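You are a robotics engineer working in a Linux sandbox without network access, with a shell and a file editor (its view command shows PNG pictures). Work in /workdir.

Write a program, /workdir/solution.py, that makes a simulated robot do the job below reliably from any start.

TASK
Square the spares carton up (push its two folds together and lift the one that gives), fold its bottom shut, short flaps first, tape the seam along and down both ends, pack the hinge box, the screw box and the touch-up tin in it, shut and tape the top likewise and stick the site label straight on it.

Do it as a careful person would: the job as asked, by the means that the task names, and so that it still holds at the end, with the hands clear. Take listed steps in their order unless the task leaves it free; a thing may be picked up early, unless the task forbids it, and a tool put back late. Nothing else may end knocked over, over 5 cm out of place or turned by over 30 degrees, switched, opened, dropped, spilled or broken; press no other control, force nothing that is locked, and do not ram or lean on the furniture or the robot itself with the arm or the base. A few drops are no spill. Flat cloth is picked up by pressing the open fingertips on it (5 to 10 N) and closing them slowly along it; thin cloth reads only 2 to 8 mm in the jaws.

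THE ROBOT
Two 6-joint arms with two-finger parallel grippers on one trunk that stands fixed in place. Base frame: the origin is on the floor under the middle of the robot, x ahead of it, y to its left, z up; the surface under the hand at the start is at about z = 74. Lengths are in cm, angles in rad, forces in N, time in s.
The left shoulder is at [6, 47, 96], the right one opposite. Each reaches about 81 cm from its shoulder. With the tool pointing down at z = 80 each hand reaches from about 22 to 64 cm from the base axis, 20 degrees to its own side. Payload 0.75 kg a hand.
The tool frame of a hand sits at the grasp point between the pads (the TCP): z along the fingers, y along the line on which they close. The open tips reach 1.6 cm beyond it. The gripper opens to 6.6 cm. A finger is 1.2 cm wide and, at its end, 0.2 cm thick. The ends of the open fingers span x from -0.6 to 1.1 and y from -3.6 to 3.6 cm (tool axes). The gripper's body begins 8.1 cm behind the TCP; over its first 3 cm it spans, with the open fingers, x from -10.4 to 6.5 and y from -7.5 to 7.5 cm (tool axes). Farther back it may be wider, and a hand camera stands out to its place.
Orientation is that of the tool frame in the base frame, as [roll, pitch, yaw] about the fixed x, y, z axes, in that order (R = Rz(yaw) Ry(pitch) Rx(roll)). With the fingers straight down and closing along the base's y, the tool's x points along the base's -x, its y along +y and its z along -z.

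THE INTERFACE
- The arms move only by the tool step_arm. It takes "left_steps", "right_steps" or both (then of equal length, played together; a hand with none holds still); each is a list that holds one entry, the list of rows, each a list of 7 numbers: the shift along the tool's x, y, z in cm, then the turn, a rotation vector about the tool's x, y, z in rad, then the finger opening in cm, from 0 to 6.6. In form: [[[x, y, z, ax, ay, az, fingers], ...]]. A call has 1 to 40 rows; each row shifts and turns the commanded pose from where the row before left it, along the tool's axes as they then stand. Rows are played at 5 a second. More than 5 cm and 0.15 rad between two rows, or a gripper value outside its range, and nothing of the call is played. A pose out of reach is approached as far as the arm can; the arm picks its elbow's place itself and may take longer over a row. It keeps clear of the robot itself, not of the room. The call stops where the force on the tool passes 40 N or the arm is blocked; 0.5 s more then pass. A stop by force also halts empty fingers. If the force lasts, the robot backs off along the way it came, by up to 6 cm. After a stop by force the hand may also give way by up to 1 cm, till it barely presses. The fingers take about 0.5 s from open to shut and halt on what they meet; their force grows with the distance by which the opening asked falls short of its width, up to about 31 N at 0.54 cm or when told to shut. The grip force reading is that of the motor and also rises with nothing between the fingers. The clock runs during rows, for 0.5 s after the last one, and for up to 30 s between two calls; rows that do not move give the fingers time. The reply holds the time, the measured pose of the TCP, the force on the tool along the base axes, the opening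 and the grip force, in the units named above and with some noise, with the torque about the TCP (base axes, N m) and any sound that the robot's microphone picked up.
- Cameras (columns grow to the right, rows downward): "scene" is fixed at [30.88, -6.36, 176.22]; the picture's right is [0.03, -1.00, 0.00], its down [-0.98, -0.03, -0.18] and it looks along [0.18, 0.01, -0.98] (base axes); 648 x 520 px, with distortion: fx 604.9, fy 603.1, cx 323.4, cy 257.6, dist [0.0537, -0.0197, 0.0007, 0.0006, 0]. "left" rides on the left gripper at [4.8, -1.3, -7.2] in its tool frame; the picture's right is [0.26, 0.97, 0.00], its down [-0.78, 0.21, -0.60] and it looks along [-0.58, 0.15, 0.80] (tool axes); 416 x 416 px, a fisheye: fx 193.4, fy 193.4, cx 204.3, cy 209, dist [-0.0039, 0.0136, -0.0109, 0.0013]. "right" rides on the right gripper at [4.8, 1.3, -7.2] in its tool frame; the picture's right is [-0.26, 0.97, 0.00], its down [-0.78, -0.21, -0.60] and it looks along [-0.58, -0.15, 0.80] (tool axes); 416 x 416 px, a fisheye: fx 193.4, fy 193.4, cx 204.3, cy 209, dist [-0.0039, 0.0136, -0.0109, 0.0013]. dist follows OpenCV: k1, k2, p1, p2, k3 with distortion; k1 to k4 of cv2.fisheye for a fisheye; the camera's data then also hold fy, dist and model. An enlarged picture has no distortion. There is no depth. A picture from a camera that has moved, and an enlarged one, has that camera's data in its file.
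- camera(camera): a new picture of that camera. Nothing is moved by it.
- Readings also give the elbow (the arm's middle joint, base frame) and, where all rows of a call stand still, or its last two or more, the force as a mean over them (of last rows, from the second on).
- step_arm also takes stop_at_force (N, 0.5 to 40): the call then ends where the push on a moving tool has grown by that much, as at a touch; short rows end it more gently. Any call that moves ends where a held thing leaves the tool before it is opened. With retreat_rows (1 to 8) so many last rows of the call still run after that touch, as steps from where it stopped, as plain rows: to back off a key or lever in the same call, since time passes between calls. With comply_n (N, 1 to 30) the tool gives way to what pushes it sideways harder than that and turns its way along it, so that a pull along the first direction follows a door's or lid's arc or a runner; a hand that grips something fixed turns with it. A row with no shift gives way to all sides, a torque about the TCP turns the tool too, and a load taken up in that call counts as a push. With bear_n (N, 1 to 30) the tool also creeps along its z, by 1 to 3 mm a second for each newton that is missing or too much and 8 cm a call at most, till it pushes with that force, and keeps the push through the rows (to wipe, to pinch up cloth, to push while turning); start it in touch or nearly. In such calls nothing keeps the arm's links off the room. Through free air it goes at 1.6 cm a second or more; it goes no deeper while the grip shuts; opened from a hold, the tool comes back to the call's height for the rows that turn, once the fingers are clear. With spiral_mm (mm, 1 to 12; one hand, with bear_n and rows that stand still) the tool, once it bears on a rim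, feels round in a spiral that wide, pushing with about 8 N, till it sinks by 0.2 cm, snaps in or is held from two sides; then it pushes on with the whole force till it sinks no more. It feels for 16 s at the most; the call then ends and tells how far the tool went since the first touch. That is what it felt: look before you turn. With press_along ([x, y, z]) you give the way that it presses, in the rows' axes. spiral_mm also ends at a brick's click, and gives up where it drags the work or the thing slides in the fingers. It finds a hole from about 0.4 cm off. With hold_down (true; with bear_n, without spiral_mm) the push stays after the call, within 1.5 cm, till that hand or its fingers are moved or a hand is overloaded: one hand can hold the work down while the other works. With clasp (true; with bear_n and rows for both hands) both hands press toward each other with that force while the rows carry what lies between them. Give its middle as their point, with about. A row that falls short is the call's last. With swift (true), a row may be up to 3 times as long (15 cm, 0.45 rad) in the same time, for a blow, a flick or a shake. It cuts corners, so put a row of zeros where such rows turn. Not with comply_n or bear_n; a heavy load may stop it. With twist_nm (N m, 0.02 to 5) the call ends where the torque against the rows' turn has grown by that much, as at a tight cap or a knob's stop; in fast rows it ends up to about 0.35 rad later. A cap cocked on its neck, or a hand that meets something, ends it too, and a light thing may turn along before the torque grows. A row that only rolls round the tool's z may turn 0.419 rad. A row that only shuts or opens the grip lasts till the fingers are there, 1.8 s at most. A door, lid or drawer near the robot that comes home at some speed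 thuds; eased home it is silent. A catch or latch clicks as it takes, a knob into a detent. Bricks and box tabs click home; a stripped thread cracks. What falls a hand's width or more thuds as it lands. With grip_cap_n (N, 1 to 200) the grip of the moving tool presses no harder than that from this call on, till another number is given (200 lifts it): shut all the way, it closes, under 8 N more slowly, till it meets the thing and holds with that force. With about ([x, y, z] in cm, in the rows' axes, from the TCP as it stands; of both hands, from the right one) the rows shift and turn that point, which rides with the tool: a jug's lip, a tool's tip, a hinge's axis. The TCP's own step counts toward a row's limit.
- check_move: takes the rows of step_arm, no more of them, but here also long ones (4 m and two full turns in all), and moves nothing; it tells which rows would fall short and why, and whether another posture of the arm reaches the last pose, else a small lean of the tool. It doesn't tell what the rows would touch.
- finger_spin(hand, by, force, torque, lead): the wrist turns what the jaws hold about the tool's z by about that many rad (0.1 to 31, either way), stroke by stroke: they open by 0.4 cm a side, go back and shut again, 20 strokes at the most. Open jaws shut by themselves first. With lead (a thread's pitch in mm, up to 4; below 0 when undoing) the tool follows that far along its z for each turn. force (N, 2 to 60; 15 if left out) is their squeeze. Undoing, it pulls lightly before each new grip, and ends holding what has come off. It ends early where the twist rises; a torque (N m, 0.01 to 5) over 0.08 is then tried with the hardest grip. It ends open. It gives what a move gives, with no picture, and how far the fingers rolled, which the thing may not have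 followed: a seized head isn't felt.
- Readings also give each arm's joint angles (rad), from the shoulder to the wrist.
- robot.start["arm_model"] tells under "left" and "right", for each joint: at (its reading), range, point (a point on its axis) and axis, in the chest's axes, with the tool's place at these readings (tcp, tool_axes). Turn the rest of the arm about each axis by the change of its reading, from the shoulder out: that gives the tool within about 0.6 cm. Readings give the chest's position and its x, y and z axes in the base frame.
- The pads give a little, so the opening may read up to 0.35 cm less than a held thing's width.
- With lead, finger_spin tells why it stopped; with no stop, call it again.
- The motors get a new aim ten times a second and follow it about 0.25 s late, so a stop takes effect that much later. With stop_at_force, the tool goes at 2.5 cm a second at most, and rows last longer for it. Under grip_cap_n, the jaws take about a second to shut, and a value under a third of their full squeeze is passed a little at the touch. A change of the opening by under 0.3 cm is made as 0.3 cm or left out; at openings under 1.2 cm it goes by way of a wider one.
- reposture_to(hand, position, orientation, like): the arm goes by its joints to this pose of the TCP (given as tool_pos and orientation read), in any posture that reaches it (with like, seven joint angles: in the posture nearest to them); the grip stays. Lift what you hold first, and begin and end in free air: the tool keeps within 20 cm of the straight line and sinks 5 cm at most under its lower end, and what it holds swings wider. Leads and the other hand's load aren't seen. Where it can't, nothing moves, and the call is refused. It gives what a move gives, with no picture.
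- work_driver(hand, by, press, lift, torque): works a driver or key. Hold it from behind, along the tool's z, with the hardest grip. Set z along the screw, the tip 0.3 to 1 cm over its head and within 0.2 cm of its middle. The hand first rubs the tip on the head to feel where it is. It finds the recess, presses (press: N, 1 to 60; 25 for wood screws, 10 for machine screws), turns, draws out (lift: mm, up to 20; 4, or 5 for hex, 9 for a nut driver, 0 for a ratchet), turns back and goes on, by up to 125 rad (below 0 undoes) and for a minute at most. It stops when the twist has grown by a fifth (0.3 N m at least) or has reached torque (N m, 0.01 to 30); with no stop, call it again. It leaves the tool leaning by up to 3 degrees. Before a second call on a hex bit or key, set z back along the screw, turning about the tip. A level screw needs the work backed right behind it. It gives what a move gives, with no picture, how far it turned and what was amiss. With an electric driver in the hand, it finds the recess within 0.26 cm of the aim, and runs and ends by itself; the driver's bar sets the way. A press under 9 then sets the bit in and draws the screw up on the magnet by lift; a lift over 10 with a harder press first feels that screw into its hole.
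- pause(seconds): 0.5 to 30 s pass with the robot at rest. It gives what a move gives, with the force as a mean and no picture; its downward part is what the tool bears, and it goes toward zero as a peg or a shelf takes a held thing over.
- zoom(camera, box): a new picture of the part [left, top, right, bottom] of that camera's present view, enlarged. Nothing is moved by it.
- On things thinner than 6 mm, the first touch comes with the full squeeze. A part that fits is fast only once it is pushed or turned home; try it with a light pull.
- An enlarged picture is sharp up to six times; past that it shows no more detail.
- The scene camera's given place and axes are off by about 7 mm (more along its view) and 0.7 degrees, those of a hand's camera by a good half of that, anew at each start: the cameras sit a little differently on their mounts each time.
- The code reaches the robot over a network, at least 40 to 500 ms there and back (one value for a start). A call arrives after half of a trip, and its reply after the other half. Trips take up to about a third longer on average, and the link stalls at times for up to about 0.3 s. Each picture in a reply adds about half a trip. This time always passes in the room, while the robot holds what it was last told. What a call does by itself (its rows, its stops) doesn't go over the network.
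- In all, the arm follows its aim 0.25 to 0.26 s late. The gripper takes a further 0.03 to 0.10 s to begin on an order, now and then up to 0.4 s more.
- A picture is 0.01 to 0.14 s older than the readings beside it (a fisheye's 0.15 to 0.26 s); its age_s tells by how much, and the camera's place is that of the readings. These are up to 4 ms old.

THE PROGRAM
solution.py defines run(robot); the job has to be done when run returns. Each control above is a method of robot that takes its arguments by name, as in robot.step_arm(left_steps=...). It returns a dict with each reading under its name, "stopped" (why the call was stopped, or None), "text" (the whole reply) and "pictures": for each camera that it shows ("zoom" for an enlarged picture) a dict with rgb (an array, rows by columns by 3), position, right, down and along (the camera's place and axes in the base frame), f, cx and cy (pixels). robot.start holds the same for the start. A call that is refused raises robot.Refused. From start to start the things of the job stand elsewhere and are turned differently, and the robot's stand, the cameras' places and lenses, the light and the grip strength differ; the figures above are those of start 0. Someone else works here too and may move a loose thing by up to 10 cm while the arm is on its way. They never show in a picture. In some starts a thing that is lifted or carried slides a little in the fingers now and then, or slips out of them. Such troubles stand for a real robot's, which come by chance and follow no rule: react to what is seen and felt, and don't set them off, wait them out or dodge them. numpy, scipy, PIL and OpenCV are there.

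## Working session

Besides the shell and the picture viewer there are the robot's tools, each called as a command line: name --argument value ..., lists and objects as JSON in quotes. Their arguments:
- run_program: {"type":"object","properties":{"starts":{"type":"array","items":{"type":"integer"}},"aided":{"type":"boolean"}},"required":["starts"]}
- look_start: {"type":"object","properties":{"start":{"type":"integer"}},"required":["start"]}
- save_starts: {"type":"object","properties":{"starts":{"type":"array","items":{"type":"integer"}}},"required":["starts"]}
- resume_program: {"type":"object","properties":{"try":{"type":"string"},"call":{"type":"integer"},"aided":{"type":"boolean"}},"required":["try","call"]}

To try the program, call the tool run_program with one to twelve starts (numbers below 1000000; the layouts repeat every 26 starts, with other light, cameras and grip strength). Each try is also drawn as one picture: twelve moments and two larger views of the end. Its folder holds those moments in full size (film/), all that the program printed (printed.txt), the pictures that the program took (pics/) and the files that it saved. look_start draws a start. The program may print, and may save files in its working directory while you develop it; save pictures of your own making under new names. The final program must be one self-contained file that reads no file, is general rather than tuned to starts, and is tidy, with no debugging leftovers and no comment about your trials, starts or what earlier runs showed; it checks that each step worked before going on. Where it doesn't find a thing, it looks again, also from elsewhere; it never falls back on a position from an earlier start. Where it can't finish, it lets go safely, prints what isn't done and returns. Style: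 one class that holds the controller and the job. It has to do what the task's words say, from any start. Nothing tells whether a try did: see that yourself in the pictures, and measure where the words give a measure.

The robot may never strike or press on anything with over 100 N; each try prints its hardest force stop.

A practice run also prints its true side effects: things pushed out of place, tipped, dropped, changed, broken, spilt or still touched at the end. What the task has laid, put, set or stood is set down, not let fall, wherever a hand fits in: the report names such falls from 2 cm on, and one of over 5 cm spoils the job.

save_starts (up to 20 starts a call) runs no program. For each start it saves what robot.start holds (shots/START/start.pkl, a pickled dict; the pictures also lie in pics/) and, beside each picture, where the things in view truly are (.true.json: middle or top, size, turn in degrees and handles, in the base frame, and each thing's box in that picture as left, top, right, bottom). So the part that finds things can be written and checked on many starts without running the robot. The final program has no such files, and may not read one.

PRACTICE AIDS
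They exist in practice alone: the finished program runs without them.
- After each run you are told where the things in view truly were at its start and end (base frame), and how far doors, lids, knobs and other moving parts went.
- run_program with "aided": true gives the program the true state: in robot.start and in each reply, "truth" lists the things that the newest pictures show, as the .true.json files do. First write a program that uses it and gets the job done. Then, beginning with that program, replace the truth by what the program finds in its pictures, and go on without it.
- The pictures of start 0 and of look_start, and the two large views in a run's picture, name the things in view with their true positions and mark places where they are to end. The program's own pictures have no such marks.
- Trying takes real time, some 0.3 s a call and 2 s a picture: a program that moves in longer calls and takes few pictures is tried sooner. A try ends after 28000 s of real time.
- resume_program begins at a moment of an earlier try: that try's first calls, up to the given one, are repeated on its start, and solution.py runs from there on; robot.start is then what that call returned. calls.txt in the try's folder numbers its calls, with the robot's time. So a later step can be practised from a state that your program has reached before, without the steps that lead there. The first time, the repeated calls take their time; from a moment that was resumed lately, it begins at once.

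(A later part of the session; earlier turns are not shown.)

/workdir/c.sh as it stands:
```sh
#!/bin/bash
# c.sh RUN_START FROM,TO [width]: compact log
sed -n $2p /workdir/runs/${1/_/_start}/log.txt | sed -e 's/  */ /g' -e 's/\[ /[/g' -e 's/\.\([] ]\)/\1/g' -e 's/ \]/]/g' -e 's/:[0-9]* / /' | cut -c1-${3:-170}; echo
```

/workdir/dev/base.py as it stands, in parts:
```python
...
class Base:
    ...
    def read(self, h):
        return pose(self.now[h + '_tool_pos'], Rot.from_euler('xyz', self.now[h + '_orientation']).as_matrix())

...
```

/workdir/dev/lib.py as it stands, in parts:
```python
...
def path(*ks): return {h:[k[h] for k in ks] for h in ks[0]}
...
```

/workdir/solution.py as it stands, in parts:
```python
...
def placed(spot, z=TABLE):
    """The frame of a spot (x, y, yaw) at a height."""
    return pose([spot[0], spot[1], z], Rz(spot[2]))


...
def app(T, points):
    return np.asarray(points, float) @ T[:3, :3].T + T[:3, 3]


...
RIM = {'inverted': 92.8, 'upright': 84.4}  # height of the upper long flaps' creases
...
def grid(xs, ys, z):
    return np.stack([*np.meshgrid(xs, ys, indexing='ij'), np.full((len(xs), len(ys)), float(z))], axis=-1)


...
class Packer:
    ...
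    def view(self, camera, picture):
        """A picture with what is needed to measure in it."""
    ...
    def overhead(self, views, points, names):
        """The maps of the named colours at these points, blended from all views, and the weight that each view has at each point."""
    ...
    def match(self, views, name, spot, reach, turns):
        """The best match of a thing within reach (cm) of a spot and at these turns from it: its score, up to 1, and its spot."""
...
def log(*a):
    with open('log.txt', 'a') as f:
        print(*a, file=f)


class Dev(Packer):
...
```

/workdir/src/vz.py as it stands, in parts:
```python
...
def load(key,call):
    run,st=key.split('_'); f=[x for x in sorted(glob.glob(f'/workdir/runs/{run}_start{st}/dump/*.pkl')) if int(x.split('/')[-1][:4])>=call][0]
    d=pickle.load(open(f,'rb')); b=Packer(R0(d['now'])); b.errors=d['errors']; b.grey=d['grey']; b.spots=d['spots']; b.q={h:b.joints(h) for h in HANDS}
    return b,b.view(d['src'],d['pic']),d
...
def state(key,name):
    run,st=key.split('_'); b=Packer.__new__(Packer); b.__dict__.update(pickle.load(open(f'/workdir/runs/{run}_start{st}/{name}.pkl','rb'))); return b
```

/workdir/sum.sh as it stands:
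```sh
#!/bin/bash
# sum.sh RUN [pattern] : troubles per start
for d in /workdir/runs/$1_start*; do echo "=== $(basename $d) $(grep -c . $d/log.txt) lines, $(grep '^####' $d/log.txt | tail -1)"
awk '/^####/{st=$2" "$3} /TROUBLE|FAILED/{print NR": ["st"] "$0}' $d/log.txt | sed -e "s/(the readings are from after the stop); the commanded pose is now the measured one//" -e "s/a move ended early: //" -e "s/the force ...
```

run_program --starts '[57,89,68,71,73,75,52,38]' --aided true

```text
start 57: the program ran to its end; ended at 1502 s after 595 calls; force stops 0; side effects: none; picture: runs/097_start57/film.png
truly, at the start (base frame, cm): spares carton middle [37.1, -19.2, 74.2], turned -88.0 degrees; hinge box middle [44.0, 6.6, 75.8], turned -87.0 degrees; spares carton inside top [32.7, -19.3, 82.8], turned -88.0 degrees; screw box middle [33.9, 4.1, 75.9], turned -132.0 degrees; touch-up tin middle [36.5, 21.0, 76.0], turned 161.0 degrees; site label middle [52.0, 13.2, 81.5], turned -87.0 degrees; spares carton left bottom flap middle [28.0, -16.0, 74.9], turned to 0.0 degrees (shut 90.0, open 0.0); spares carton left wall middle [37.0, -15.7, 74.9], turned to 2.0 degrees (shut 90.0, open 0.0); label feeder middle [54.6, 13.3, 77.7], turned -87.0 degrees; spares carton front bottom flap middle [27.7, -19.5, 74.2], turned to 0.0 degrees (shut 90.0, open 0.0); spares carton left top flap middle [46.0, -15.4, 74.9], turned to 0.0 degrees (shut 90.0, open 0.0); spares carton front top flap middle [46.5, -18.9, 74.2], turned to 0.0 degrees (shut 90.0, open 0.0); spares carton back bottom flap middle [28.3, -36.5, 75.2], turned to 0.0 degrees (shut 90.0, open 0.0); spares carton back wall middle [37.7, -36.1, 75.2], turned to 178.0 degrees (shut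 90.0, open 0.0); spares carton back top flap middle [47.1, -35.8, 75.2], turned to 0.0 degrees (shut 90.0, open 0.0)
truly, at the end (base frame, cm): spares carton middle [40.1, -15.9, 79.2], turned 152.0 degrees; site label middle [46.2, -4.5, 84.5], turned -118.0 degrees; spares carton front top flap middle [42.1, -12.0, 84.3], turned to 90.1 degrees (shut 90.0, open 0.0); red tape gun middle [52.6, -56.2, 76.9], turned 20.0 degrees; spares carton left top flap middle [50.8, -11.9, 83.9], turned to 90.0 degrees (shut 90.0, open 0.0)
truly, parts that move: spares carton left bottom flap turns from 90 (shut) to 0 (open) degrees: 0 at the start, -18.3 to 138.3 on the way, 89.7 at the end; spares carton left wall turns from 90 (shut) to 0 (open) degrees: 2 at the start, 2 to 135 on the way, 88.1 at the end; spares carton front bottom flap turns from 90 (shut) to 0 (open) degrees: 0 at the start, -2.2 to 90.3 on the way, 90 at the end; spares carton left top flap turns from 90 (shut) to 0 (open) degrees: 0 at the start, 0 to 129.7 on the way, 90 at the end; spares carton front top flap turns from 90 (shut) to 0 (open) degrees: 0 at the start, -2.2 to 90.3 on the way, 90.1 at the end; spares carton back bottom flap turns from 90 (shut) to 0 (open) degrees: 0 at the start, -0.5 to 90.3 on the way, 90 at the end; spares carton back wall turns from 90 (shut) to 0 (open) degrees: 178 at the start, 45 to 178 on the way, 91.9 at the end; spares carton back top flap turns from 90 (shut) to 0 (open) degrees: 0 at the start, -1.5 to 90.3 on the way, 90.3 at the end
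The carton is packed, taped and labelled.

start 89: the program ran to its end; ended at 865 s after 377 calls; force stops 0; side effects: none; picture: runs/097_start89/film.png
truly, at the start (base frame, cm): hinge box middle [43.4, 10.5, 75.8], turned 118.0 degrees; spares carton inside top [39.7, -15.2, 82.8], turned -102.0 degrees; screw box middle [31.7, 4.6, 75.9], turned 148.0 degrees; touch-up tin middle [32.2, 16.3, 76.0], turned 82.0 degrees; site label middle [62.6, 4.6, 81.5], turned -55.0 degrees; spares carton back bottom flap middle [31.3, -30.8, 75.2], turned to 0.0 degrees (shut 90.0, open 0.0); spares carton front bottom flap middle [34.8, -14.2, 74.2], turned to 0.0 degrees (shut 90.0, open 0.0); spares carton left bottom flap middle [36.0, -10.9, 74.9], turned to 0.0 degrees (shut 90.0, open 0.0); spares carton back wall middle [40.5, -32.8, 75.2], turned to 178.0 degrees (shut 90.0, open 0.0); spares carton left wall middle [44.7, -12.7, 74.9], turned to 2.0 degrees (shut 90.0, open 0.0); spares carton back top flap middle [49.7, -34.7, 75.2], turned to 0.0 degrees (shut 90.0, open 0.0); spares carton front top flap middle [53.2, -18.1, 74.2], turned to 0.0 degrees (shut 90.0, open 0.0); spares carton left top flap middle [53.5, -14.6, 74.9], turned to 0.0 degrees (shut 90.0, open 0.0); carton leaflet middle [70.5, -26.5, 87.3], turned -92.0 degrees
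truly, at the end (base frame, cm): spares carton middle [31.5, -11.1, 87.6], turned -31.0 degrees; hinge box middle [57.1, 25.5, 75.8], turned 0.0 degrees; spares carton inside top [36.0, -3.6, 92.1], turned -31.0 degrees; screw box middle [31.0, 27.6, 75.9], turned 1.0 degrees; touch-up tin middle [41.2, 31.6, 76.0], turned 82.0 degrees; site label middle [62.6, 4.6, 81.5], turned -55.0 degrees; spares carton front bottom flap middle [33.7, -7.3, 92.7], turned to 90.2 degrees (shut 90.0, open 0.0); spares carton right bottom flap middle [43.0, -7.7, 92.3], turned to 90.0 degrees (shut 90.0, open 0.0); spares carton right wall middle [46.7, -10.0, 87.6], turned to 88.0 degrees (shut 90.0, open 0.0)
truly, parts that move: spares carton back bottom flap turns from 90 (shut) to 0 (open) degrees: 0 at the start, -0.8 to 90.3 on the way, 90.3 at the end; spares carton front bottom flap turns from 90 (shut) to 0 (open) degrees: 0 at the start, -3.4 to 90.3 on the way, 90.2 at the end; spares carton left bottom flap turns from 90 (shut) to 0 (open) degrees: 0 at the start, -16.6 to 140.3 on the way, 90 at the end; spares carton back wall turns from 90 (shut) to 0 (open) degrees: 178 at the start, 45 to 178 on the way, 92 at the end; spares carton left wall turns from 90 (shut) to 0 (open) degrees: 2 at the start, 2 to 135 on the way, 88 at the end; spares carton back top flap turns from 90 (shut) to 0 (open) degrees: 0 at the start, -0.1 to 8.9 on the way, 0.4 at the end; spares carton front top flap turns from 90 (shut) to 0 (open) degrees: 0 at the start, -2.3 to 1.2 on the way, 0.8 at the end; spares carton left top flap turns from 90 (shut) to 0 (open) degrees: 0 at the start, 0 to 0 on the way, 0 at the end

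start 68: the program ran to its end; ended at 734 s after 305 calls; force stops 0; side effects: none; picture: runs/097_start68/film.png
truly, at the start (base frame, cm): spares carton middle [33.0, -15.0, 74.2], turned -53.0 degrees; hinge box middle [41.6, 27.7, 75.8], turned 26.0 degrees; spares carton inside top [29.5, -17.7, 82.8], turned -53.0 degrees; screw box middle [29.2, 3.8, 75.9], turned 88.0 degrees; touch-up tin middle [32.7, 12.1, 76.0], turned -63.0 degrees; site label middle [56.3, 9.8, 81.5], turned -58.0 degrees; spares carton back wall middle [43.3, -28.6, 75.2], turned to 178.0 degrees (shut 90.0, open 0.0); spares carton back top flap middle [50.8, -22.9, 75.2], turned to 0.0 degrees (shut 90.0, open 0.0); spares carton back bottom flap middle [35.8, -34.2, 75.2], turned to 0.0 degrees (shut 90.0, open 0.0); spares carton left wall middle [30.9, -12.2, 74.9], turned to 2.0 degrees (shut 90.0, open 0.0); spares carton front top flap middle [40.5, -9.4, 74.2], turned to 0.0 degrees (shut 90.0, open 0.0); spares carton front bottom flap middle [25.6, -20.7, 74.2], turned to 0.0 degrees (shut 90.0, open 0.0); spares carton left top flap middle [38.1, -6.8, 74.9], turned to 0.0 degrees (shut 90.0, open 0.0); spares carton left bottom flap middle [23.7, -17.7, 74.9], turned to 0.0 degrees (shut 90.0, open 0.0); label feeder middle [58.5, 11.2, 77.7], turned -58.0 degrees; red tape gun middle [40.2, -57.1, 76.9], turned 16.0 degrees
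truly, at the end (base frame, cm): spares carton middle [35.1, -13.8, 87.6], turned -36.0 degrees; hinge box middle [41.6, 27.7, 75.8], turned 26.0 degrees; spares carton inside top [40.3, -6.9, 92.1], turned -36.0 degrees; screw box middle [28.3, 28.4, 75.9], turned 0.0 degrees; touch-up tin middle [36.1, 38.2, 76.0], turned -63.0 degrees; site label middle [56.3, 9.8, 81.5], turned -58.0 degrees; spares carton front bottom flap middle [37.7, -10.4, 92.7], turned to 90.2 degrees (shut 90.0, open 0.0); red tape gun middle [40.1, -56.8, 76.9], turned 16.0 degrees; spares carton right bottom flap middle [46.9, -11.6, 92.3], turned to 90.0 degrees (shut 90.0, open 0.0); spares carton right wall middle [50.3, -14.2, 87.6], turned to 88.0 degrees (shut 90.0, open 0.0); spares carton front top flap middle [35.1, -13.8, 78.3], turned to 0.5 degrees (shut 90.0, open 0.0); spares carton left bottom flap middle [34.1, -2.5, 92.3], turned to 90.0 degrees (shut 90.0, open 0.0); spares carton back bottom flap middle [43.3, -3.7, 92.7], turned to 90.3 degrees (shut 90.0, open 0.0)
truly, parts that move: spares carton back wall turns from 90 (shut) to 0 (open) degrees: 178 at the start, 45 to 178 on the way, 92 at the end; spares carton back top flap turns from 90 (shut) to 0 (open) degrees: 0 at the start, -4.3 to 9.1 on the way, -4.3 at the end; spares carton back bottom flap turns from 90 (shut) to 0 (open) degrees: 0 at the start, -1 to 90.3 on the way, 90.3 at the end; spares carton left wall turns from 90 (shut) to 0 (open) degrees: 2 at the start, 2 to 135 on the way, 88 at the end; spares carton front top flap turns from 90 (shut) to 0 (open) degrees: 0 at the start, -3.3 to 5.7 on the way, 0.5 at the end; spares carton front bottom flap turns from 90 (shut) to 0 (open) degrees: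 0 at the start, -3.9 to 90.3 on the way, 90.2 at the end; spares carton left top flap turns from 90 (shut) to 0 (open) degrees: 0 at the start, 0 to 0 on the way, 0 at the end; spares carton left bottom flap turns from 90 (shut) to 0 (open) degrees: 0 at the start, -19.6 to 139.7 on the way, 90 at the end

start 71: the program ran to its end; ended at 859 s after 370 calls; force stops 2, the hardest at 43 N; side effects: none; picture: runs/097_start71/film.png
truly, at the start (base frame, cm): spares carton middle [37.4, -18.5, 74.2], turned -106.0 degrees; hinge box middle [38.9, 14.6, 75.8], turned -115.0 degrees; spares carton inside top [33.1, -17.3, 82.8], turned -106.0 degrees; screw box middle [39.3, 0.8, 75.9], turned -79.0 degrees; touch-up tin middle [28.7, 2.1, 76.0], turned 103.0 degrees; site label middle [51.7, 8.0, 81.5], turned -82.0 degrees; spares carton left wall middle [38.3, -15.1, 74.9], turned to 2.0 degrees (shut 90.0, open 0.0); label feeder middle [54.3, 8.4, 77.7], turned -82.0 degrees; spares carton left bottom flap middle [29.6, -12.6, 74.9], turned to 0.0 degrees (shut 90.0, open 0.0); spares carton left top flap middle [47.0, -17.5, 74.9], turned to 0.0 degrees (shut 90.0, open 0.0); spares carton front bottom flap middle [28.3, -15.9, 74.2], turned to 0.0 degrees (shut 90.0, open 0.0); spares carton front top flap middle [46.4, -21.0, 74.2], turned to 0.0 degrees (shut 90.0, open 0.0); spares carton back wall middle [32.8, -34.8, 75.2], turned to 178.0 degrees (shut 90.0, open 0.0); spares carton back bottom flap middle [23.7, -32.3, 75.2], turned to 0.0 degrees (shut 90.0, open 0.0); spares carton back top flap middle [41.8, -37.4, 75.2], turned to 0.0 degrees (shut 90.0, open 0.0)
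truly, at the end (base frame, cm): spares carton middle [35.3, -15.3, 87.6], turned -33.0 degrees; hinge box middle [50.3, 25.9, 75.8], turned 2.0 degrees; spares carton inside top [40.0, -8.0, 92.1], turned -33.0 degrees; screw box middle [28.3, 25.5, 75.9], turned -90.0 degrees; touch-up tin middle [38.1, 33.6, 76.0], turned 103.0 degrees; site label middle [51.7, 8.0, 81.5], turned -82.0 degrees; spares carton front bottom flap middle [37.6, -11.7, 92.7], turned to 90.2 degrees (shut 90.0, open 0.0); spares carton right bottom flap middle [46.9, -12.3, 92.3], turned to 90.0 degrees (shut 90.0, open 0.0); red tape gun middle [43.1, -56.8, 76.9], turned 0.0 degrees; spares carton right wall middle [50.4, -14.8, 87.6], turned to 88.1 degrees (shut 90.0, open 0.0); spares carton front top flap middle [35.2, -15.3, 78.3], turned to -0.4 degrees (shut 90.0, open 0.0); spares carton left bottom flap middle [33.6, -4.0, 92.3], turned to 90.0 degrees (shut 90.0, open 0.0); spares carton back bottom flap middle [42.8, -4.6, 92.7], turned to 90.3 degrees (shut 90.0, open 0.0)
truly, parts that move: spares carton left wall turns from 90 (shut) to 0 (open) degrees: 2 at the start, 2 to 135 on the way, 88.1 at the end; spares carton left bottom flap turns from 90 (shut) to 0 (open) degrees: 0 at the start, -19.1 to 139.7 on the way, 90 at the end; spares carton left top flap turns from 90 (shut) to 0 (open) degrees: 0 at the start, 0 to 0 on the way, -0 at the end; spares carton front bottom flap turns from 90 (shut) to 0 (open) degrees: 0 at the start, -2.1 to 90.3 on the way, 90.2 at the end; spares carton front top flap turns from 90 (shut) to 0 (open) degrees: 0 at the start, -4.3 to 1.2 on the way, -0.4 at the end; spares carton back wall turns from 90 (shut) to 0 (open) degrees: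 178 at the start, 45 to 178 on the way, 91.9 at the end; spares carton back bottom flap turns from 90 (shut) to 0 (open) degrees: 0 at the start, -0.9 to 90.3 on the way, 90.3 at the end; spares carton back top flap turns from 90 (shut) to 0 (open) degrees: 0 at the start, -0.2 to 6.4 on the way, 1.6 at the end

start 73: the program ran to its end; ended at 1427 s after 592 calls; force stops 0; side effects: site carton back top is still touched; site tape gun is still touched; picture: runs/097_start73/film.png
truly, at the start (base frame, cm): hinge box middle [43.1, 3.4, 75.8], turned 21.0 degrees; spares carton inside top [40.5, -16.5, 82.8], turned -90.0 degrees; screw box middle [30.5, -0.3, 75.9], turned -119.0 degrees; touch-up tin middle [29.7, 16.7, 76.0], turned 47.0 degrees; site label middle [55.5, 8.0, 81.5], turned -90.0 degrees; spares carton back wall middle [45.0, -33.5, 75.2], turned to 178.0 degrees (shut 90.0, open 0.0); spares carton back bottom flap middle [35.6, -33.5, 75.2], turned to 0.0 degrees (shut 90.0, open 0.0); spares carton back top flap middle [54.4, -33.5, 75.2], turned to 0.0 degrees (shut 90.0, open 0.0); spares carton front bottom flap middle [35.6, -16.5, 74.2], turned to 0.0 degrees (shut 90.0, open 0.0); spares carton left wall middle [45.0, -13.0, 74.9], turned to 2.0 degrees (shut 90.0, open 0.0); spares carton left bottom flap middle [36.0, -13.0, 74.9], turned to 0.0 degrees (shut 90.0, open 0.0); spares carton front top flap middle [54.4, -16.5, 74.2], turned to 0.0 degrees (shut 90.0, open 0.0); spares carton left top flap middle [54.0, -13.0, 74.9], turned to 0.0 degrees (shut 90.0, open 0.0); red tape gun middle [45.9, -58.3, 76.9], turned 5.0 degrees; carton leaflet middle [79.9, -25.0, 87.3], turned -90.0 degrees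; label feeder middle [58.1, 8.0, 77.7], turned -90.0 degrees
truly, at the end (base frame, cm): spares carton middle [31.4, -23.1, 79.2], turned 141.0 degrees; site label middle [55.5, 8.0, 81.5], turned -90.0 degrees; spares carton back top flap middle [39.2, -12.7, 84.3], turned to 90.3 degrees (shut 90.0, open 0.0); red tape gun middle [17.5, 0.7, 91.9], turned -41.0 degrees; spares carton back wall middle [42.0, -9.3, 79.2], turned to 92.1 degrees (shut 90.0, open 0.0); spares carton right top flap middle [30.7, -11.1, 83.9], turned to 90.0 degrees (shut 90.0, open 0.0); spares carton front top flap middle [34.1, -19.8, 84.3], turned to 90.1 degrees (shut 90.0, open 0.0); spares carton back bottom flap middle [39.2, -12.7, 74.2], turned to 90.0 degrees (shut 90.0, open 0.0); spares carton left top flap middle [42.7, -21.3, 83.9], turned to 90.0 degrees (shut 90.0, open 0.0); spares carton right wall middle [27.3, -8.5, 79.2], turned to 87.9 degrees (shut 90.0, open 0.0); spares carton left wall middle [46.1, -23.9, 79.2], turned to 87.9 degrees (shut 90.0, open 0.0); label feeder middle [58.1, 8.0, 77.7], turned -90.0 degrees; carton leaflet middle [79.9, -25.0, 87.3], turned -90.0 degrees
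truly, parts that move: spares carton back wall turns from 90 (shut) to 0 (open) degrees: 178 at the start, 45 to 178 on the way, 92.1 at the end; spares carton back bottom flap turns from 90 (shut) to 0 (open) degrees: 0 at the start, -0.5 to 90.3 on the way, 90 at the end; spares carton back top flap turns from 90 (shut) to 0 (open) degrees: 0 at the start, -1.8 to 90.3 on the way, 90.3 at the end; spares carton front bottom flap turns from 90 (shut) to 0 (open) degrees: 0 at the start, -4.4 to 90.3 on the way, 90 at the end; spares carton left wall turns from 90 (shut) to 0 (open) degrees: 2 at the start, 2 to 135 on the way, 87.9 at the end; spares carton left bottom flap turns from 90 (shut) to 0 (open) degrees: 0 at the start, -18.7 to 139.9 on the way, 89.7 at the end; spares carton front top flap turns from 90 (shut) to 0 (open) degrees: 0 at the start, -6.1 to 90.3 on the way, 90.1 at the end; spares carton left top flap turns from 90 (shut) to 0 (open) degrees: 0 at the start, 0 to 129.9 on the way, 90 at the end

start 75: the program ran to its end; ended at 514 s after 264 calls; force stops 0; side effects: none; picture: runs/097_start75/film.png
truly, at the start (base frame, cm): hinge box middle [42.7, 7.1, 75.8], turned 93.0 degrees; spares carton inside top [48.6, -24.8, 82.8], turned -126.0 degrees; screw box middle [35.7, -7.7, 75.9], turned -65.0 degrees; touch-up tin middle [32.4, 5.1, 76.0], turned 14.0 degrees; site label middle [55.9, 1.4, 81.5], turned -95.0 degrees; spares carton back bottom flap middle [34.6, -35.6, 75.2], turned to 0.0 degrees (shut 90.0, open 0.0); spares carton back wall middle [42.2, -41.1, 75.2], turned to 178.0 degrees (shut 90.0, open 0.0); spares carton front bottom flap middle [44.6, -21.9, 74.2], turned to 0.0 degrees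 (shut 90.0, open 0.0); spares carton right bottom flap middle [32.8, -38.6, 74.5], turned to -0.0 degrees (shut 90.0, open 0.0); spares carton left bottom flap middle [47.0, -19.2, 74.9], turned to 0.0 degrees (shut 90.0, open 0.0); spares carton left wall middle [54.3, -24.5, 74.9], turned to 2.0 degrees (shut 90.0, open 0.0); spares carton back top flap middle [49.8, -46.6, 75.2], turned to 0.0 degrees (shut 90.0, open 0.0); spares carton front top flap middle [59.8, -32.9, 74.2], turned to 0.0 degrees (shut 90.0, open 0.0); spares carton left top flap middle [61.5, -29.9, 74.9], turned to 0.0 degrees (shut 90.0, open 0.0); label feeder middle [58.5, 1.2, 77.7], turned -95.0 degrees
truly, at the end (base frame, cm): hinge box middle [60.0, 23.0, 75.8], turned -1.0 degrees; spares carton inside top [38.5, -14.4, 82.8], turned -103.0 degrees; screw box middle [33.8, 25.7, 75.9], turned -90.0 degrees; touch-up tin middle [47.7, 25.2, 76.0], turned 13.0 degrees; site label middle [55.9, 1.4, 81.5], turned -95.0 degrees; spares carton back bottom flap middle [30.1, -29.0, 79.9], turned to 0.0 degrees (shut 90.0, open 0.0); spares carton back wall middle [39.2, -31.1, 79.9], turned to 161.8 degrees (shut 90.0, open 0.0); spares carton right bottom flap middle [29.6, -33.0, 76.9], turned to 0.3 degrees (shut 90.0, open 0.0); spares carton back top flap middle [48.4, -33.2, 79.9], turned to 0.0 degrees (shut 90.0, open 0.0)
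truly, parts that move: spares carton back bottom flap turns from 90 (shut) to 0 (open) degrees: 0 at the start, 0 to 0 on the way, 0 at the end; spares carton back wall turns from 90 (shut) to 0 (open) degrees: 178 at the start, 88.3 to 178 on the way, 161.8 at the end; spares carton front bottom flap turns from 90 (shut) to 0 (open) degrees: 0 at the start, 0 to 0.8 on the way, 0.5 at the end; spares carton right bottom flap turns from 90 (shut) to 0 (open) degrees: -0 at the start, -0 to 0.3 on the way, 0.3 at the end; spares carton left bottom flap turns from 90 (shut) to 0 (open) degrees: 0 at the start, 0 to 0.5 on the way, 0.4 at the end; spares carton left wall turns from 90 (shut) to 0 (open) degrees: 2 at the start, 2 to 91.7 on the way, 18.2 at the end; spares carton back top flap turns from 90 (shut) to 0 (open) degrees: 0 at the start, 0 to 0 on the way, 0 at the end; spares carton front top flap turns from 90 (shut) to 0 (open) degrees: 0 at the start, 0 to 0.8 on the way, 0.8 at the end
Stopping, as there is no room for the hands by the half open carton. Not done: square the carton up, stand it bottom up, fold the short bottom flaps, shut and tape the bottom, lay the gun aside, turn the carton over, pack the hinge box, pack the screw box, pack the tin, fold the short top flaps, shut and tape the top, put the gun back, peel the label off, stick it on.

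start 52: the program ran to its end; ended at 1227 s after 581 calls; force stops 4, the hardest at 42 N; side effects: site carton left top is still touched; site carton right top is still touched; hinge box was let fall 3 cm into its place; screw box was let fall 4 cm into its place; touch-up tin was let fall 4 cm into its place; picture: runs/097_start52/film.png
truly, at the start (base frame, cm): hinge box middle [45.9, 22.0, 75.8], turned -91.0 degrees; spares carton inside top [45.5, -11.5, 82.8], turned -90.0 degrees; screw box middle [46.3, 9.3, 75.9], turned -115.0 degrees; touch-up tin middle [33.6, 8.6, 76.0], turned -113.0 degrees; site label middle [60.5, 13.0, 81.5], turned -90.0 degrees; spares carton back bottom flap middle [40.6, -28.5, 75.2], turned to 0.0 degrees (shut 90.0, open 0.0); spares carton front bottom flap middle [40.6, -11.5, 74.2], turned to 0.0 degrees (shut 90.0, open 0.0); spares carton left bottom flap middle [41.0, -8.0, 74.9], turned to 0.0 degrees (shut 90.0, open 0.0); spares carton back wall middle [50.0, -28.5, 75.2], turned to 178.0 degrees (shut 90.0, open 0.0); spares carton left wall middle [50.0, -8.0, 74.9], turned to 2.0 degrees (shut 90.0, open 0.0); spares carton back top flap middle [59.4, -28.5, 75.2], turned to 0.0 degrees (shut 90.0, open 0.0); spares carton front top flap middle [59.4, -11.5, 74.2], turned to 0.0 degrees (shut 90.0, open 0.0); spares carton left top flap middle [59.0, -8.0, 74.9], turned to 0.0 degrees (shut 90.0, open 0.0); red tape gun middle [50.9, -53.3, 76.9], turned 5.0 degrees
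truly, at the end (base frame, cm): spares carton middle [33.4, -0.5, 79.2], turned 86.0 degrees; hinge box middle [43.9, -8.1, 76.5], turned -2.0 degrees; spares carton inside top [42.1, -1.1, 74.8], turned 86.0 degrees; screw box middle [44.5, 4.9, 76.6], turned -94.0 degrees; touch-up tin middle [46.0, -1.4, 76.4], turned -83.0 degrees; site label middle [60.5, 13.0, 81.5], turned -90.0 degrees; spares carton left top flap middle [41.3, -12.8, 88.2], turned to 2.1 degrees (shut 90.0, open 0.0); spares carton right top flap middle [42.9, 11.2, 88.2], turned to 1.9 degrees (shut 90.0, open 0.0); spares carton left wall middle [41.3, -12.9, 79.2], turned to 87.7 degrees (shut 90.0, open 0.0); spares carton right wall middle [42.9, 11.4, 79.2], turned to 87.7 degrees (shut 90.0, open 0.0); spares carton back top flap middle [50.4, -1.0, 88.6], turned to 4.6 degrees (shut 90.0, open 0.0); spares carton front top flap middle [33.4, -0.5, 88.6], turned to -0.2 degrees (shut 90.0, open 0.0); spares carton left bottom flap middle [41.4, -8.6, 74.5], turned to 89.7 degrees (shut 90.0, open 0.0); spares carton right bottom flap middle [42.8, 7.1, 74.5], turned to 89.7 degrees (shut 90.0, open 0.0); spares carton back wall middle [50.8, -1.0, 79.2], turned to 92.3 degrees (shut 90.0, open 0.0); spares carton front bottom flap middle [37.7, -0.8, 74.2], turned to 90.0 degrees (shut 90.0, open 0.0)
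truly, parts that move: spares carton back bottom flap turns from 90 (shut) to 0 (open) degrees: 0 at the start, -0.3 to 90.3 on the way, 90 at the end; spares carton front bottom flap turns from 90 (shut) to 0 (open) degrees: 0 at the start, -3.8 to 90.3 on the way, 90 at the end; spares carton left bottom flap turns from 90 (shut) to 0 (open) degrees: 0 at the start, -17.7 to 137.7 on the way, 89.7 at the end; spares carton back wall turns from 90 (shut) to 0 (open) degrees: 178 at the start, 45 to 178 on the way, 92.3 at the end; spares carton left wall turns from 90 (shut) to 0 (open) degrees: 2 at the start, 2 to 135 on the way, 87.7 at the end; spares carton back top flap turns from 90 (shut) to 0 (open) degrees: 0 at the start, 0 to 17.6 on the way, 4.6 at the end; spares carton front top flap turns from 90 (shut) to 0 (open) degrees: 0 at the start, -8.3 to 1.2 on the way, -0.2 at the end; spares carton left top flap turns from 90 (shut) to 0 (open) degrees: 0 at the start, -1.3 to 2.2 on the way, 2.1 at the end

start 38: the program ran to its end; ended at 1090 s after 466 calls; force stops 0; side effects: site carton back bottom is still touched; site tape gun is still touched; picture: runs/097_start38/film.png
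truly, at the start (base frame, cm): spares carton middle [54.9, -19.5, 74.2], turned -91.0 degrees; hinge box middle [45.2, 0.5, 75.8], turned -90.0 degrees; spares carton inside top [50.4, -19.5, 82.8], turned -91.0 degrees; screw box middle [47.3, 12.0, 75.9], turned -82.0 degrees; touch-up tin middle [57.3, 18.2, 76.0], turned -37.0 degrees; site label middle [63.1, 5.3, 81.5], turned -111.0 degrees; spares carton left bottom flap middle [45.9, -15.9, 74.9], turned to 0.0 degrees (shut 90.0, open 0.0); spares carton front bottom flap middle [45.5, -19.4, 74.2], turned to 0.0 degrees (shut 90.0, open 0.0); spares carton left wall middle [54.9, -16.0, 74.9], turned to 2.0 degrees (shut 90.0, open 0.0); spares carton back bottom flap middle [45.2, -36.4, 75.2], turned to 0.0 degrees (shut 90.0, open 0.0); label feeder middle [65.6, 4.4, 77.7], turned -111.0 degrees; spares carton back wall middle [54.6, -36.5, 75.2], turned to 178.0 degrees (shut 90.0, open 0.0); spares carton left top flap middle [63.9, -16.2, 74.9], turned to 0.0 degrees (shut 90.0, open 0.0); spares carton front top flap middle [64.3, -19.7, 74.2], turned to 0.0 degrees (shut 90.0, open 0.0)
truly, at the end (base frame, cm): spares carton middle [40.3, -14.6, 87.6], turned -37.0 degrees; hinge box middle [55.0, 29.4, 75.8], turned 0.0 degrees; spares carton inside top [45.7, -7.7, 91.9], turned -37.0 degrees; touch-up tin middle [57.3, 18.2, 76.0], turned -37.0 degrees; site label middle [63.1, 5.3, 81.5], turned -111.0 degrees; spares carton back bottom flap middle [48.8, -4.6, 92.4], turned to 90.3 degrees (shut 90.0, open 0.0); red tape gun middle [50.1, -59.8, 88.9], turned 1.0 degrees; spares carton left bottom flap middle [39.6, -3.2, 92.1], turned to 90.0 degrees (shut 90.0, open 0.0); spares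 carton back wall middle [51.4, -1.2, 87.2], turned to 92.2 degrees (shut 90.0, open 0.0); spares carton front bottom flap middle [43.0, -11.1, 92.6], turned to 89.9 degrees (shut 90.0, open 0.0); spares carton left wall middle [36.2, -0.5, 87.4], turned to 87.8 degrees (shut 90.0, open 0.0); spares carton right bottom flap middle [52.3, -12.5, 92.1], turned to 90.0 degrees (shut 90.0, open 0.0); spares carton back top flap middle [50.5, -2.4, 78.1], turned to 17.6 degrees (shut 90.0, open 0.0); spares carton right wall middle [55.5, -15.3, 87.4], turned to 87.8 degrees (shut 90.0, open 0.0); spares carton left top flap middle [36.0, -0.6, 78.4], turned to -1.2 degrees (shut 90.0, open 0.0); spares carton right top flap middle [55.3, -15.4, 78.4], turned to 1.5 degrees (shut 90.0, open 0.0)
truly, parts that move: spares carton left bottom flap turns from 90 (shut) to 0 (open) degrees: 0 at the start, -16.9 to 133.8 on the way, 90 at the end; spares carton front bottom flap turns from 90 (shut) to 0 (open) degrees: 0 at the start, -1.5 to 90.3 on the way, 89.9 at the end; spares carton left wall turns from 90 (shut) to 0 (open) degrees: 2 at the start, 2 to 135 on the way, 87.8 at the end; spares carton back bottom flap turns from 90 (shut) to 0 (open) degrees: 0 at the start, -2.3 to 90.3 on the way, 90.3 at the end; spares carton back wall turns from 90 (shut) to 0 (open) degrees: 178 at the start, 45 to 178 on the way, 92.2 at the end; spares carton left top flap turns from 90 (shut) to 0 (open) degrees: 0 at the start, -1.2 to 0.1 on the way, -1.2 at the end; spares carton front top flap turns from 90 (shut) to 0 (open) degrees: 0 at the start, -8.8 to 5.2 on the way, -6.2 at the end; spares carton right bottom flap turns from 90 (shut) to 0 (open) degrees: -0 at the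 start, -20.2 to 137.3 on the way, 90 at the end
```

```bash
cd /workdir; W=230 ./sum.sh 097
```

```text
=== 097_start38 458 lines, #### 6 shut t=652 cpu=36 mem=218
62: [2 make_room]  stopped in row 5 left hand: the held thing left the tool; the commanded pose is now the measured one [make_room, 1722, pick, 1757]
166: [3 square_up]  the flat carton does not follow the hands [square_up, 1838, lever, 1815, bring_flat, 1807]
367: [6 shut]  the tape did not snap [tape, 1973]
398: [6 shut]  the work is out of reach [tape, 1973]
427: [6 shut]  the work is out of reach [tape, 1973]
456: [6 shut]  the work is out of reach [shut, 1977, tape, 1973]
458: [6 shut] FAILED repeatedly
=== 097_start52 595 lines, #### 12 fold_shorts t=1122 cpu=52 mem=218
235: [6 shut]  stopped in row 15 right hand:  40 N  [shut, 1976, fold_longs, 1904]
322: [6 shut]  the tape did not snap [tape, 1973]
475: [9 pack_hinge]  stopped in row 5 left hand: the held thing left the tool; the commanded pose is now the measured one [pack, 1932, pick, 1757]
541: [12 fold_shorts]  stopped in row 11 right hand:  41 N  [fold_shorts, 1889]
567: [12 fold_shorts]  stopped in row 11 right hand:  41 N  [fold_shorts, 1889]
593: [12 fold_shorts]  stopped in row 10 right hand:  42 N  [fold_shorts, 1889]
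595: [12 fold_shorts] FAILED repeatedly
=== 097_start57 619 lines, #### 16 stick_label t=1427 cpu=84 mem=219
359: [11 pack_tin]   find tin FAILED share [0. 0.] [31.2 27.1 -0. ] true [ 31.2  27.3 160. ]
446: [13 shut]  the work is out of reach [tape, 1973]
475: [13 shut]  the work is out of reach [tape, 1973]
=== 097_start68 310 lines, #### 7 put_gun_back t=667 cpu=40 mem=219
49: [2 make_room]  stopped in row 5 left hand: the held thing left the tool; the commanded pose is now the measured one [make_room, 1722, pick, 1757]
286: [7 put_gun_back]  the tape is not on the seam [put_gun_back, 1984, confirm, 2185, confirm, 1598]
297: [7 put_gun_back]  the tape is not on the seam [put_gun_back, 1984, confirm, 2185, confirm, 1598]
308: [7 put_gun_back]  the tape is not on the seam [put_gun_back, 1984, confirm, 2185, confirm, 1598]
310: [7 put_gun_back] FAILED repeatedly
=== 097_start71 369 lines, #### 7 put_gun_back t=791 cpu=47 mem=218
90: [3 square_up]  stopped in row 6 right hand:  40 N  [square_up, 1838, lever, 1815, bring_flat, 1804]
110: [3 square_up]  stopped in row 9 right hand:  43 N  [square_up, 1838, lever, 1815, bring_flat, 1804]
345: [7 put_gun_back]  the tape is not on the seam [put_gun_back, 1984, confirm, 2185, confirm, 1598]
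356: [7 put_gun_back]  the tape is not on the seam [put_gun_back, 1984, confirm, 2185, confirm, 1598]
367: [7 put_gun_back]  the tape is not on the seam [put_gun_back, 1984, confirm, 2185, confirm, 1598]
369: [7 put_gun_back] FAILED repeatedly
=== 097_start73 630 lines, #### 13 shut t=1045 cpu=55 mem=218
361: [9 pack_hinge]  stopped in row 5 left hand: the held thing left the tool; the commanded pose is now the measured one [pack, 1932, pick, 1757]
537: [13 shut]  out of reach [tape, 1973]
541: [13 shut]  out of reach [let_go, 2053, relax, 1166]
551: [13 shut]  reposture_to was refused: it found no way there; nothing moved [let_go, 2069, lay_gun_down, 1964, travel, 1259, reposture, 1177, call, 2156, call, 1045]
628: [13 shut]  out of reach [shut, 1977, tape, 1973]
630: [13 shut] FAILED repeatedly
=== 097_start75 228 lines, #### 3 square_up t=214 cpu=23 mem=218
126: [3 square_up]  the flat carton does not follow the hands [square_up, 1838, lever, 1815, bring_flat, 1807]
179: [3 square_up]  the flat carton does not follow the hands [square_up, 1838, lever, 1815, bring_flat, 1807]
211: [3 square_up]  the carton did not stay open [square_up, 1845]
220: [3 square_up]  there is no room for the hands by the half open carton [square_up, 1842, approach, 1606, script, 1833]
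222: [3 square_up] FAILED square_up
=== 097_start89 354 lines, #### 7 put_gun_back t=801 cpu=45 mem=219
4: [0 survey]   find flat FAILED share [0.39] [ 44. -13.   0.] true None
29: [0 survey]   find flat FAILED share [0.39 0.39] [ 42.5 -16.5 -12.3] true [ 44.  -16.2 -12. ]
31: [0 survey]   find flat FAILED share [0.37 0.37] [ 42.5 -16.5 -12.3] true [ 44.  -16.2 -12. ]
32: [0 survey]  the flat carton is not to be seen [survey, 1657, locate, 1588]
40: [0 survey]   find flat FAILED share [0.37] [ 44. -13.   0.] true [ 44.  -16.2 -12. ]
330: [7 put_gun_back]  the tape is not on the seam [put_gun_back, 1984, confirm, 2185, confirm, 1598]
341: [7 put_gun_back]  the tape is not on the seam [put_gun_back, 1984, confirm, 2185, confirm, 1598]
352: [7 put_gun_back]  the tape is not on the seam [put_gun_back, 1984, confirm, 2185, confirm, 1598]
```

```bash
cd /workdir; ./c.sh 097_68 276,288; ./c.sh 097_71 340,346; ./c.sh 097_89 325,331; grep -h "confirm tape" runs/09[357]*/log.txt; cat dm.py
```

```text
[272] lay_gun_down R p[41.9 -39.7 130.8] e[-0.3 -0.3 -0.2] F[5 4 -2] w2.17 roller [-9.8 11.3 35.1] aim [-9.8 10.8 35.4] s148
[274] lay_gun_down R p[37.3 -59.7 86.4] e[-0.2 -0.1 -0.4] F[-4 4 -1] w2.17 roller [-41.2 31.1 -9.8] aim [-41.3 30.8 -9] s2
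[275] lay_gun_down R p[37.7 -59.2 76.8] e[0.1 0.3 0.2] F[5 -2 -8] w2.17 roller [-42.4 31.4 -15.1] aim [-42.6 31.8 -15.4] s-1
[276] lay_gun_down R p[37.5 -59.2 76.5] e[-0 0.3 0.2] F[-1 -0 10] w2.2
[277] lay_gun_down R p[37.4 -59.2 76.3] e[-0.1 0.3 -0] F[-1 0 3] w3.78
[278] lay_gun_down R p[37.6 -59.3 86.5] e[-0 0.2 0.2] F[-1 0 -4] w3.78
[279] review L p[31 42.4 111.1] e[-0.2 0.2 0.1] F[4 -1 1] w0.0
[280] review R p[30.7 -42.1 111] e[-0.4 0.2 -0.1] F[-0 -0 -4] w3.78
 find inverted share [0.95] [40.6 -6.9 143.8 87.3 90 90 90 90] true [40.3 -6.9 144 88 90 90 90.2 90.3]
 confirm tape 00000000000000000000000
TROUBLE the tape is not on the seam [('put_gun_back', 1984), ('confirm', 2185), ('confirm', 1598)]
 T bbf=90 fbf=90 lbf=90 rbf=90 ftf=0 rw=88 | spares [35.1, -13.8, 87.6] y-36.0 t90 | inside [40.3, -6.9, 92.1] y-36.0 tNone
[284] let_go L p[30.9 42.5 111.1] e[-0.3 0.3 0.1] F[-1 0 -0] w0.0 R p[30.9 -42.3 111.4] e[-0.2 -0 0.2] F[-4 -0 -3] w3.78

[343] lay_gun_down R p[39.9 -58.6 86.3] e[-0.1 -0.1 0.1] F[1 0 -4] w3.78
[344] review L p[30.8 42.3 110.8] e[-0.4 0.1 -0] F[3 -0 3] w0.0
[345] review R p[30.8 -41.7 111.3] e[-0.5 0.3 -0] F[1 0 -2] w3.78
 find inverted share [0.91] [40.6 -8.2 147.3 87.4 90 90 90 90] true [40 -8 147 88.1 90 90 90.2 90.3]
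 confirm tape 00000000000000000000000
TROUBLE the tape is not on the seam [('put_gun_back', 1984), ('confirm', 2185), ('confirm', 1598)]
 T bbf=90 fbf=90 lbf=90 rbf=90 ftf=-0 rw=88 | spares [35.3, -15.3, 87.6] y-33.0 t90 | inside [40.0, -8.0, 92.1] y-33.0 tNone

[350] lay_gun_down R p[52.5 -58.3 86.6] e[0 0.1 0.4] F[2 0 -3] w3.77
[351] review L p[31 42.1 111.3] e[-0.2 -0 0.1] F[4 -1 2] w0.0
[352] review R p[30.4 -42.2 111.2] e[-0.6 -0 -0.3] F[4 1 2] w3.77
 find inverted share [0.95] [36.7 -3.7 149.5 87.3 90 90 90 90] true [36 -3.6 149 88 90 90 90.2 90.3]
 confirm tape 43333211212313222333344
TROUBLE the tape is not on the seam [('put_gun_back', 1984), ('confirm', 2185), ('confirm', 1598)]
 T fbf=90 rbf=90 rw=88 | inside [36.0, -3.6, 92.1] y-31.0 tNone | spares [31.5, -11.1, 87.6] y-31.0 t90

  confirm tape 99999999999999999999999
  confirm tape 99999999999999999999999
  confirm tape 99999977777888899999999
  confirm tape 99999999999999999999999
  confirm tape 99999977778888999999888
  confirm tape 99988888889999999999999
  confirm tape 88888888899999999999999
  confirm tape 44445555677889999999999
  confirm tape 99777777777889999999999
  confirm tape 99999999999999999999999
  confirm tape 99977777778889999999999
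  confirm tape 99989999999999999999999
  confirm tape 77777777777777777777789
  confirm tape 67788887888889999999999
  confirm tape 56667877789999999999999
  confirm tape 99999999999999999999999
  confirm tape 99999999999999999999999
  confirm tape 00000000000000000000000
  confirm tape 00000000000000000000000
  confirm tape 00000000000000000000000
  confirm tape 00000000000000000000000
  confirm tape 00000000000000000000000
  confirm tape 00000000000000000000000
  confirm tape 99999899989989999999999
  confirm tape 43333211212313222333344
  confirm tape 45232311122322322324443
  confirm tape 34333212332222132233334
"""dm.py COLS SCALE [crop=l,t,r,b] RUN_START:CALL ... : montage of dumped pictures -> /tmp/a.png"""
import sys,glob,pickle,cv2,numpy as np
cols,scale=int(sys.argv[1]),float(sys.argv[2]); ims=[]; crop=None
for a in sys.argv[3:]:
    if a.startswith('crop='): crop=list(map(int,a[5:].split(','))) if a[5:] else None; continue
    r,cs=a.split(':'); run,st=r.split('_')
    for c in cs.split(','):
        f=sorted(glob.glob(f'/workdir/runs/{run}_start{st}/dump/*.pkl')); f=[x for x in f if int(x.split('/')[-1][:4])>=int(c)][0]
        d=pickle.load(open(f,'rb')); im=d['pic']['rgb']
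        if crop and d['src']=='scene': im=im[crop[1]:crop[3],crop[0]:crop[2]]
        im=cv2.resize(im,None,fx=scale,fy=scale,interpolation=cv2.INTER_CUBIC if scale>1 else cv2.INTER_AREA)
        cv2.putText(im,f"{st}:{d['calls']}",(3,12),0,.4,(255,255,0)); ims.append(im)
H=max(i.shape[0] for i in ims); W=max(i.shape[1] for i in ims)
ims=[np.pad(i,((0,H-i.shape[0]+2),(0,W-i.shape[1]+2),(0,0))) for i in ims]
while len(ims)%cols: ims.append(ims[0]*0)
cv2.imwrite('/tmp/a.png',np.vstack([np.hstack(ims[i:i+cols]) for i in range(0,len(ims),cols)])[...,::-1])
```

```bash
cd /workdir; for s in 68:281 71:346 89:353; do ls runs/097_start${s%:*}/dump | awk -v n=${s#*:} '{if (substr($0,1,4)+0>=n) print}' | head -3 | tr '\n' ' '; done; python3 dm.py 3 1.3 crop=200,150,520,420 097_68:282 097_71:347 097_89:354
```

```text
0281_right.pkl 0282_scene.pkl 0283_scene.pkl 0346_right.pkl 0347_scene.pkl 0348_scene.pkl 0353_right.pkl 0354_scene.pkl 0355_scene.pkl 
```

View /tmp/a.png

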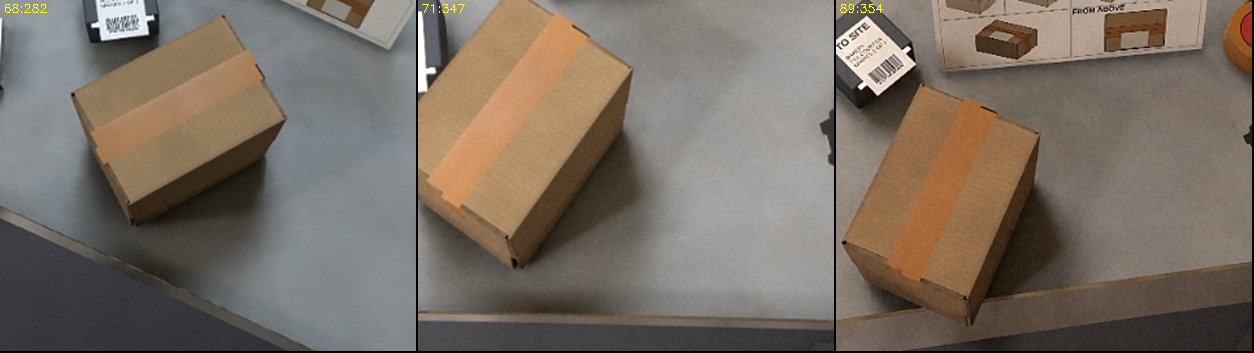

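```bash
cd /workdir; cat > /tmp/t1.py <<'EOF'
import sys,glob,re,pickle; sys.path.insert(0,'/workdir')
import os; os.chdir('/tmp')
import solution as S, numpy as np
for d in sorted(glob.glob('/workdir/runs/09[357]_start*')):
    L=open(d+'/log.txt').read().split('\n'); call=0; done=set()
    for i,l in enumerate(L):
        m=re.match(r'\[(\d+)\]',l)
        if m: call=int(m.group(1))
        if 'confirm tape' in l or ('confirm lit card' in l and len(l.split()[-1])==8):
            m=re.search(r'find (\w+) .*?\] \[(.*?)\]',L[i-1]); state=m.group(1); spot=np.array(m.group(2).split(),float)
            if (state,l[:14]) in done: continue
            done.add((state,l[:14]))
            b=S.Dev(None,d+'/1.pkl'); out=[]
            for c in range(call+1,call+4):
                f=glob.glob(d+f'/dump/{c:04d}_*.pkl')
                if not f: break
                D=pickle.load(open(f[0],'rb')); b.now=D['now']; v=b.view(D['src'],D['pic'])
                maps,w=b.overhead([v],S.app(S.placed(spot,S.RIM[state]),S.grid(np.arange(-11,12),(-5,0,5),0)),['rgb'])
                r,g,bl=maps['rgb'].transpose(2,0,1)+0.03; ro=(r-g)/(r+g); ok=(w[0]>0.3).all(axis=1)
                if ok.sum()>4:
                    df=(ro[:,1]-ro[:,[0,2]].mean(axis=1))[ok]; out.append(f"{D['src'][0]} {df.min():.3f} {np.median(df):.3f}")
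                if D['src']=='scene': break
            print(d[-11:],state[:3],l.split()[1],' | '.join(out))
EOF
python3 /tmp/t1.py | sort -k3,3 | awk '{printf "%s%s", $0, (NR%2?"\t\t":"\n")}'
```

```text
093_start34 inv lit r -0.008 -0.003 | s 0.000 0.004		093_start42 inv lit r -0.013 -0.004 | s -0.005 0.006
093_start48 inv lit r -0.007 -0.002 | s 0.001 0.006		093_start48 upr lit r -0.003 0.002 | s 0.007 0.011
093_start53 inv lit r -0.009 0.004 | s 0.006 0.013		093_start53 upr lit r -0.012 0.002 | s -0.002 0.004
093_start55 inv lit r -0.015 0.002 | s 0.005 0.010		093_start55 upr lit r -0.008 -0.000 | s -0.010 -0.002
093_start63 inv lit r -0.013 -0.006 | s -0.021 -0.006		093_start70 inv lit r -0.014 -0.006 | s 0.012 0.013
095_start34 inv lit r -0.013 0.001 | s 0.002 0.005		095_start34 upr lit r -0.002 0.003 | s -0.036 0.006
095_start38 inv lit r -0.009 0.014 | s -0.006 0.001		095_start38 upr lit r -0.004 0.005 | s -0.008 0.002
095_start42 inv lit r -0.009 -0.005 | s -0.001 0.005		095_start42 upr lit r -0.007 -0.002 | s -0.017 0.006
095_start45 inv lit r -0.012 -0.004 | s 0.005 0.006		095_start63 inv lit r -0.021 -0.006 | s -0.006 0.003
097_start38 inv lit r -0.017 0.011 | s 0.001 0.011		097_start52 inv lit r 0.004 0.008
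097_start57 inv lit r -0.002 0.005 | s 0.005 0.016		097_start57 upr lit r -0.001 0.001 | s 0.004 0.012
097_start68 inv lit r -0.022 0.001 | s -0.002 -0.000		097_start71 inv lit r 0.004 0.008 | s 0.005 0.010
097_start73 inv lit r -0.018 -0.008 | s -0.103 0.006		097_start73 upr lit r -0.004 0.003 | s -0.005 0.005
097_start89 inv lit r -0.009 -0.003 | s -0.004 0.005		093_start42 inv tape s 0.091 0.100
093_start48 inv tape s 0.102 0.110		093_start48 upr tape r 0.062 0.083 | s 0.106 0.111
093_start53 inv tape s 0.103 0.109		093_start53 upr tape r 0.055 0.084 | s 0.106 0.113
093_start55 inv tape s 0.103 0.113		093_start55 upr tape r 0.056 0.080 | s 0.095 0.111
095_start34 inv tape s 0.079 0.092		095_start34 upr tape r 0.050 0.088 | s 0.096 0.098
095_start38 inv tape s 0.103 0.110		095_start38 upr tape r 0.047 0.086 | s 0.106 0.112
095_start42 inv tape s 0.092 0.098		095_start42 upr tape r -0.054 0.024 | s 0.092 0.099
095_start63 inv tape s 0.087 0.094		097_start52 inv tape s 0.081 0.093
097_start57 inv tape s 0.103 0.108		097_start57 upr tape s 0.095 0.101
097_start68 inv tape s 0.024 0.038		097_start71 inv tape s 0.040 0.051
097_start73 inv tape s 0.090 0.101		097_start89 inv tape s 0.063 0.071
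```

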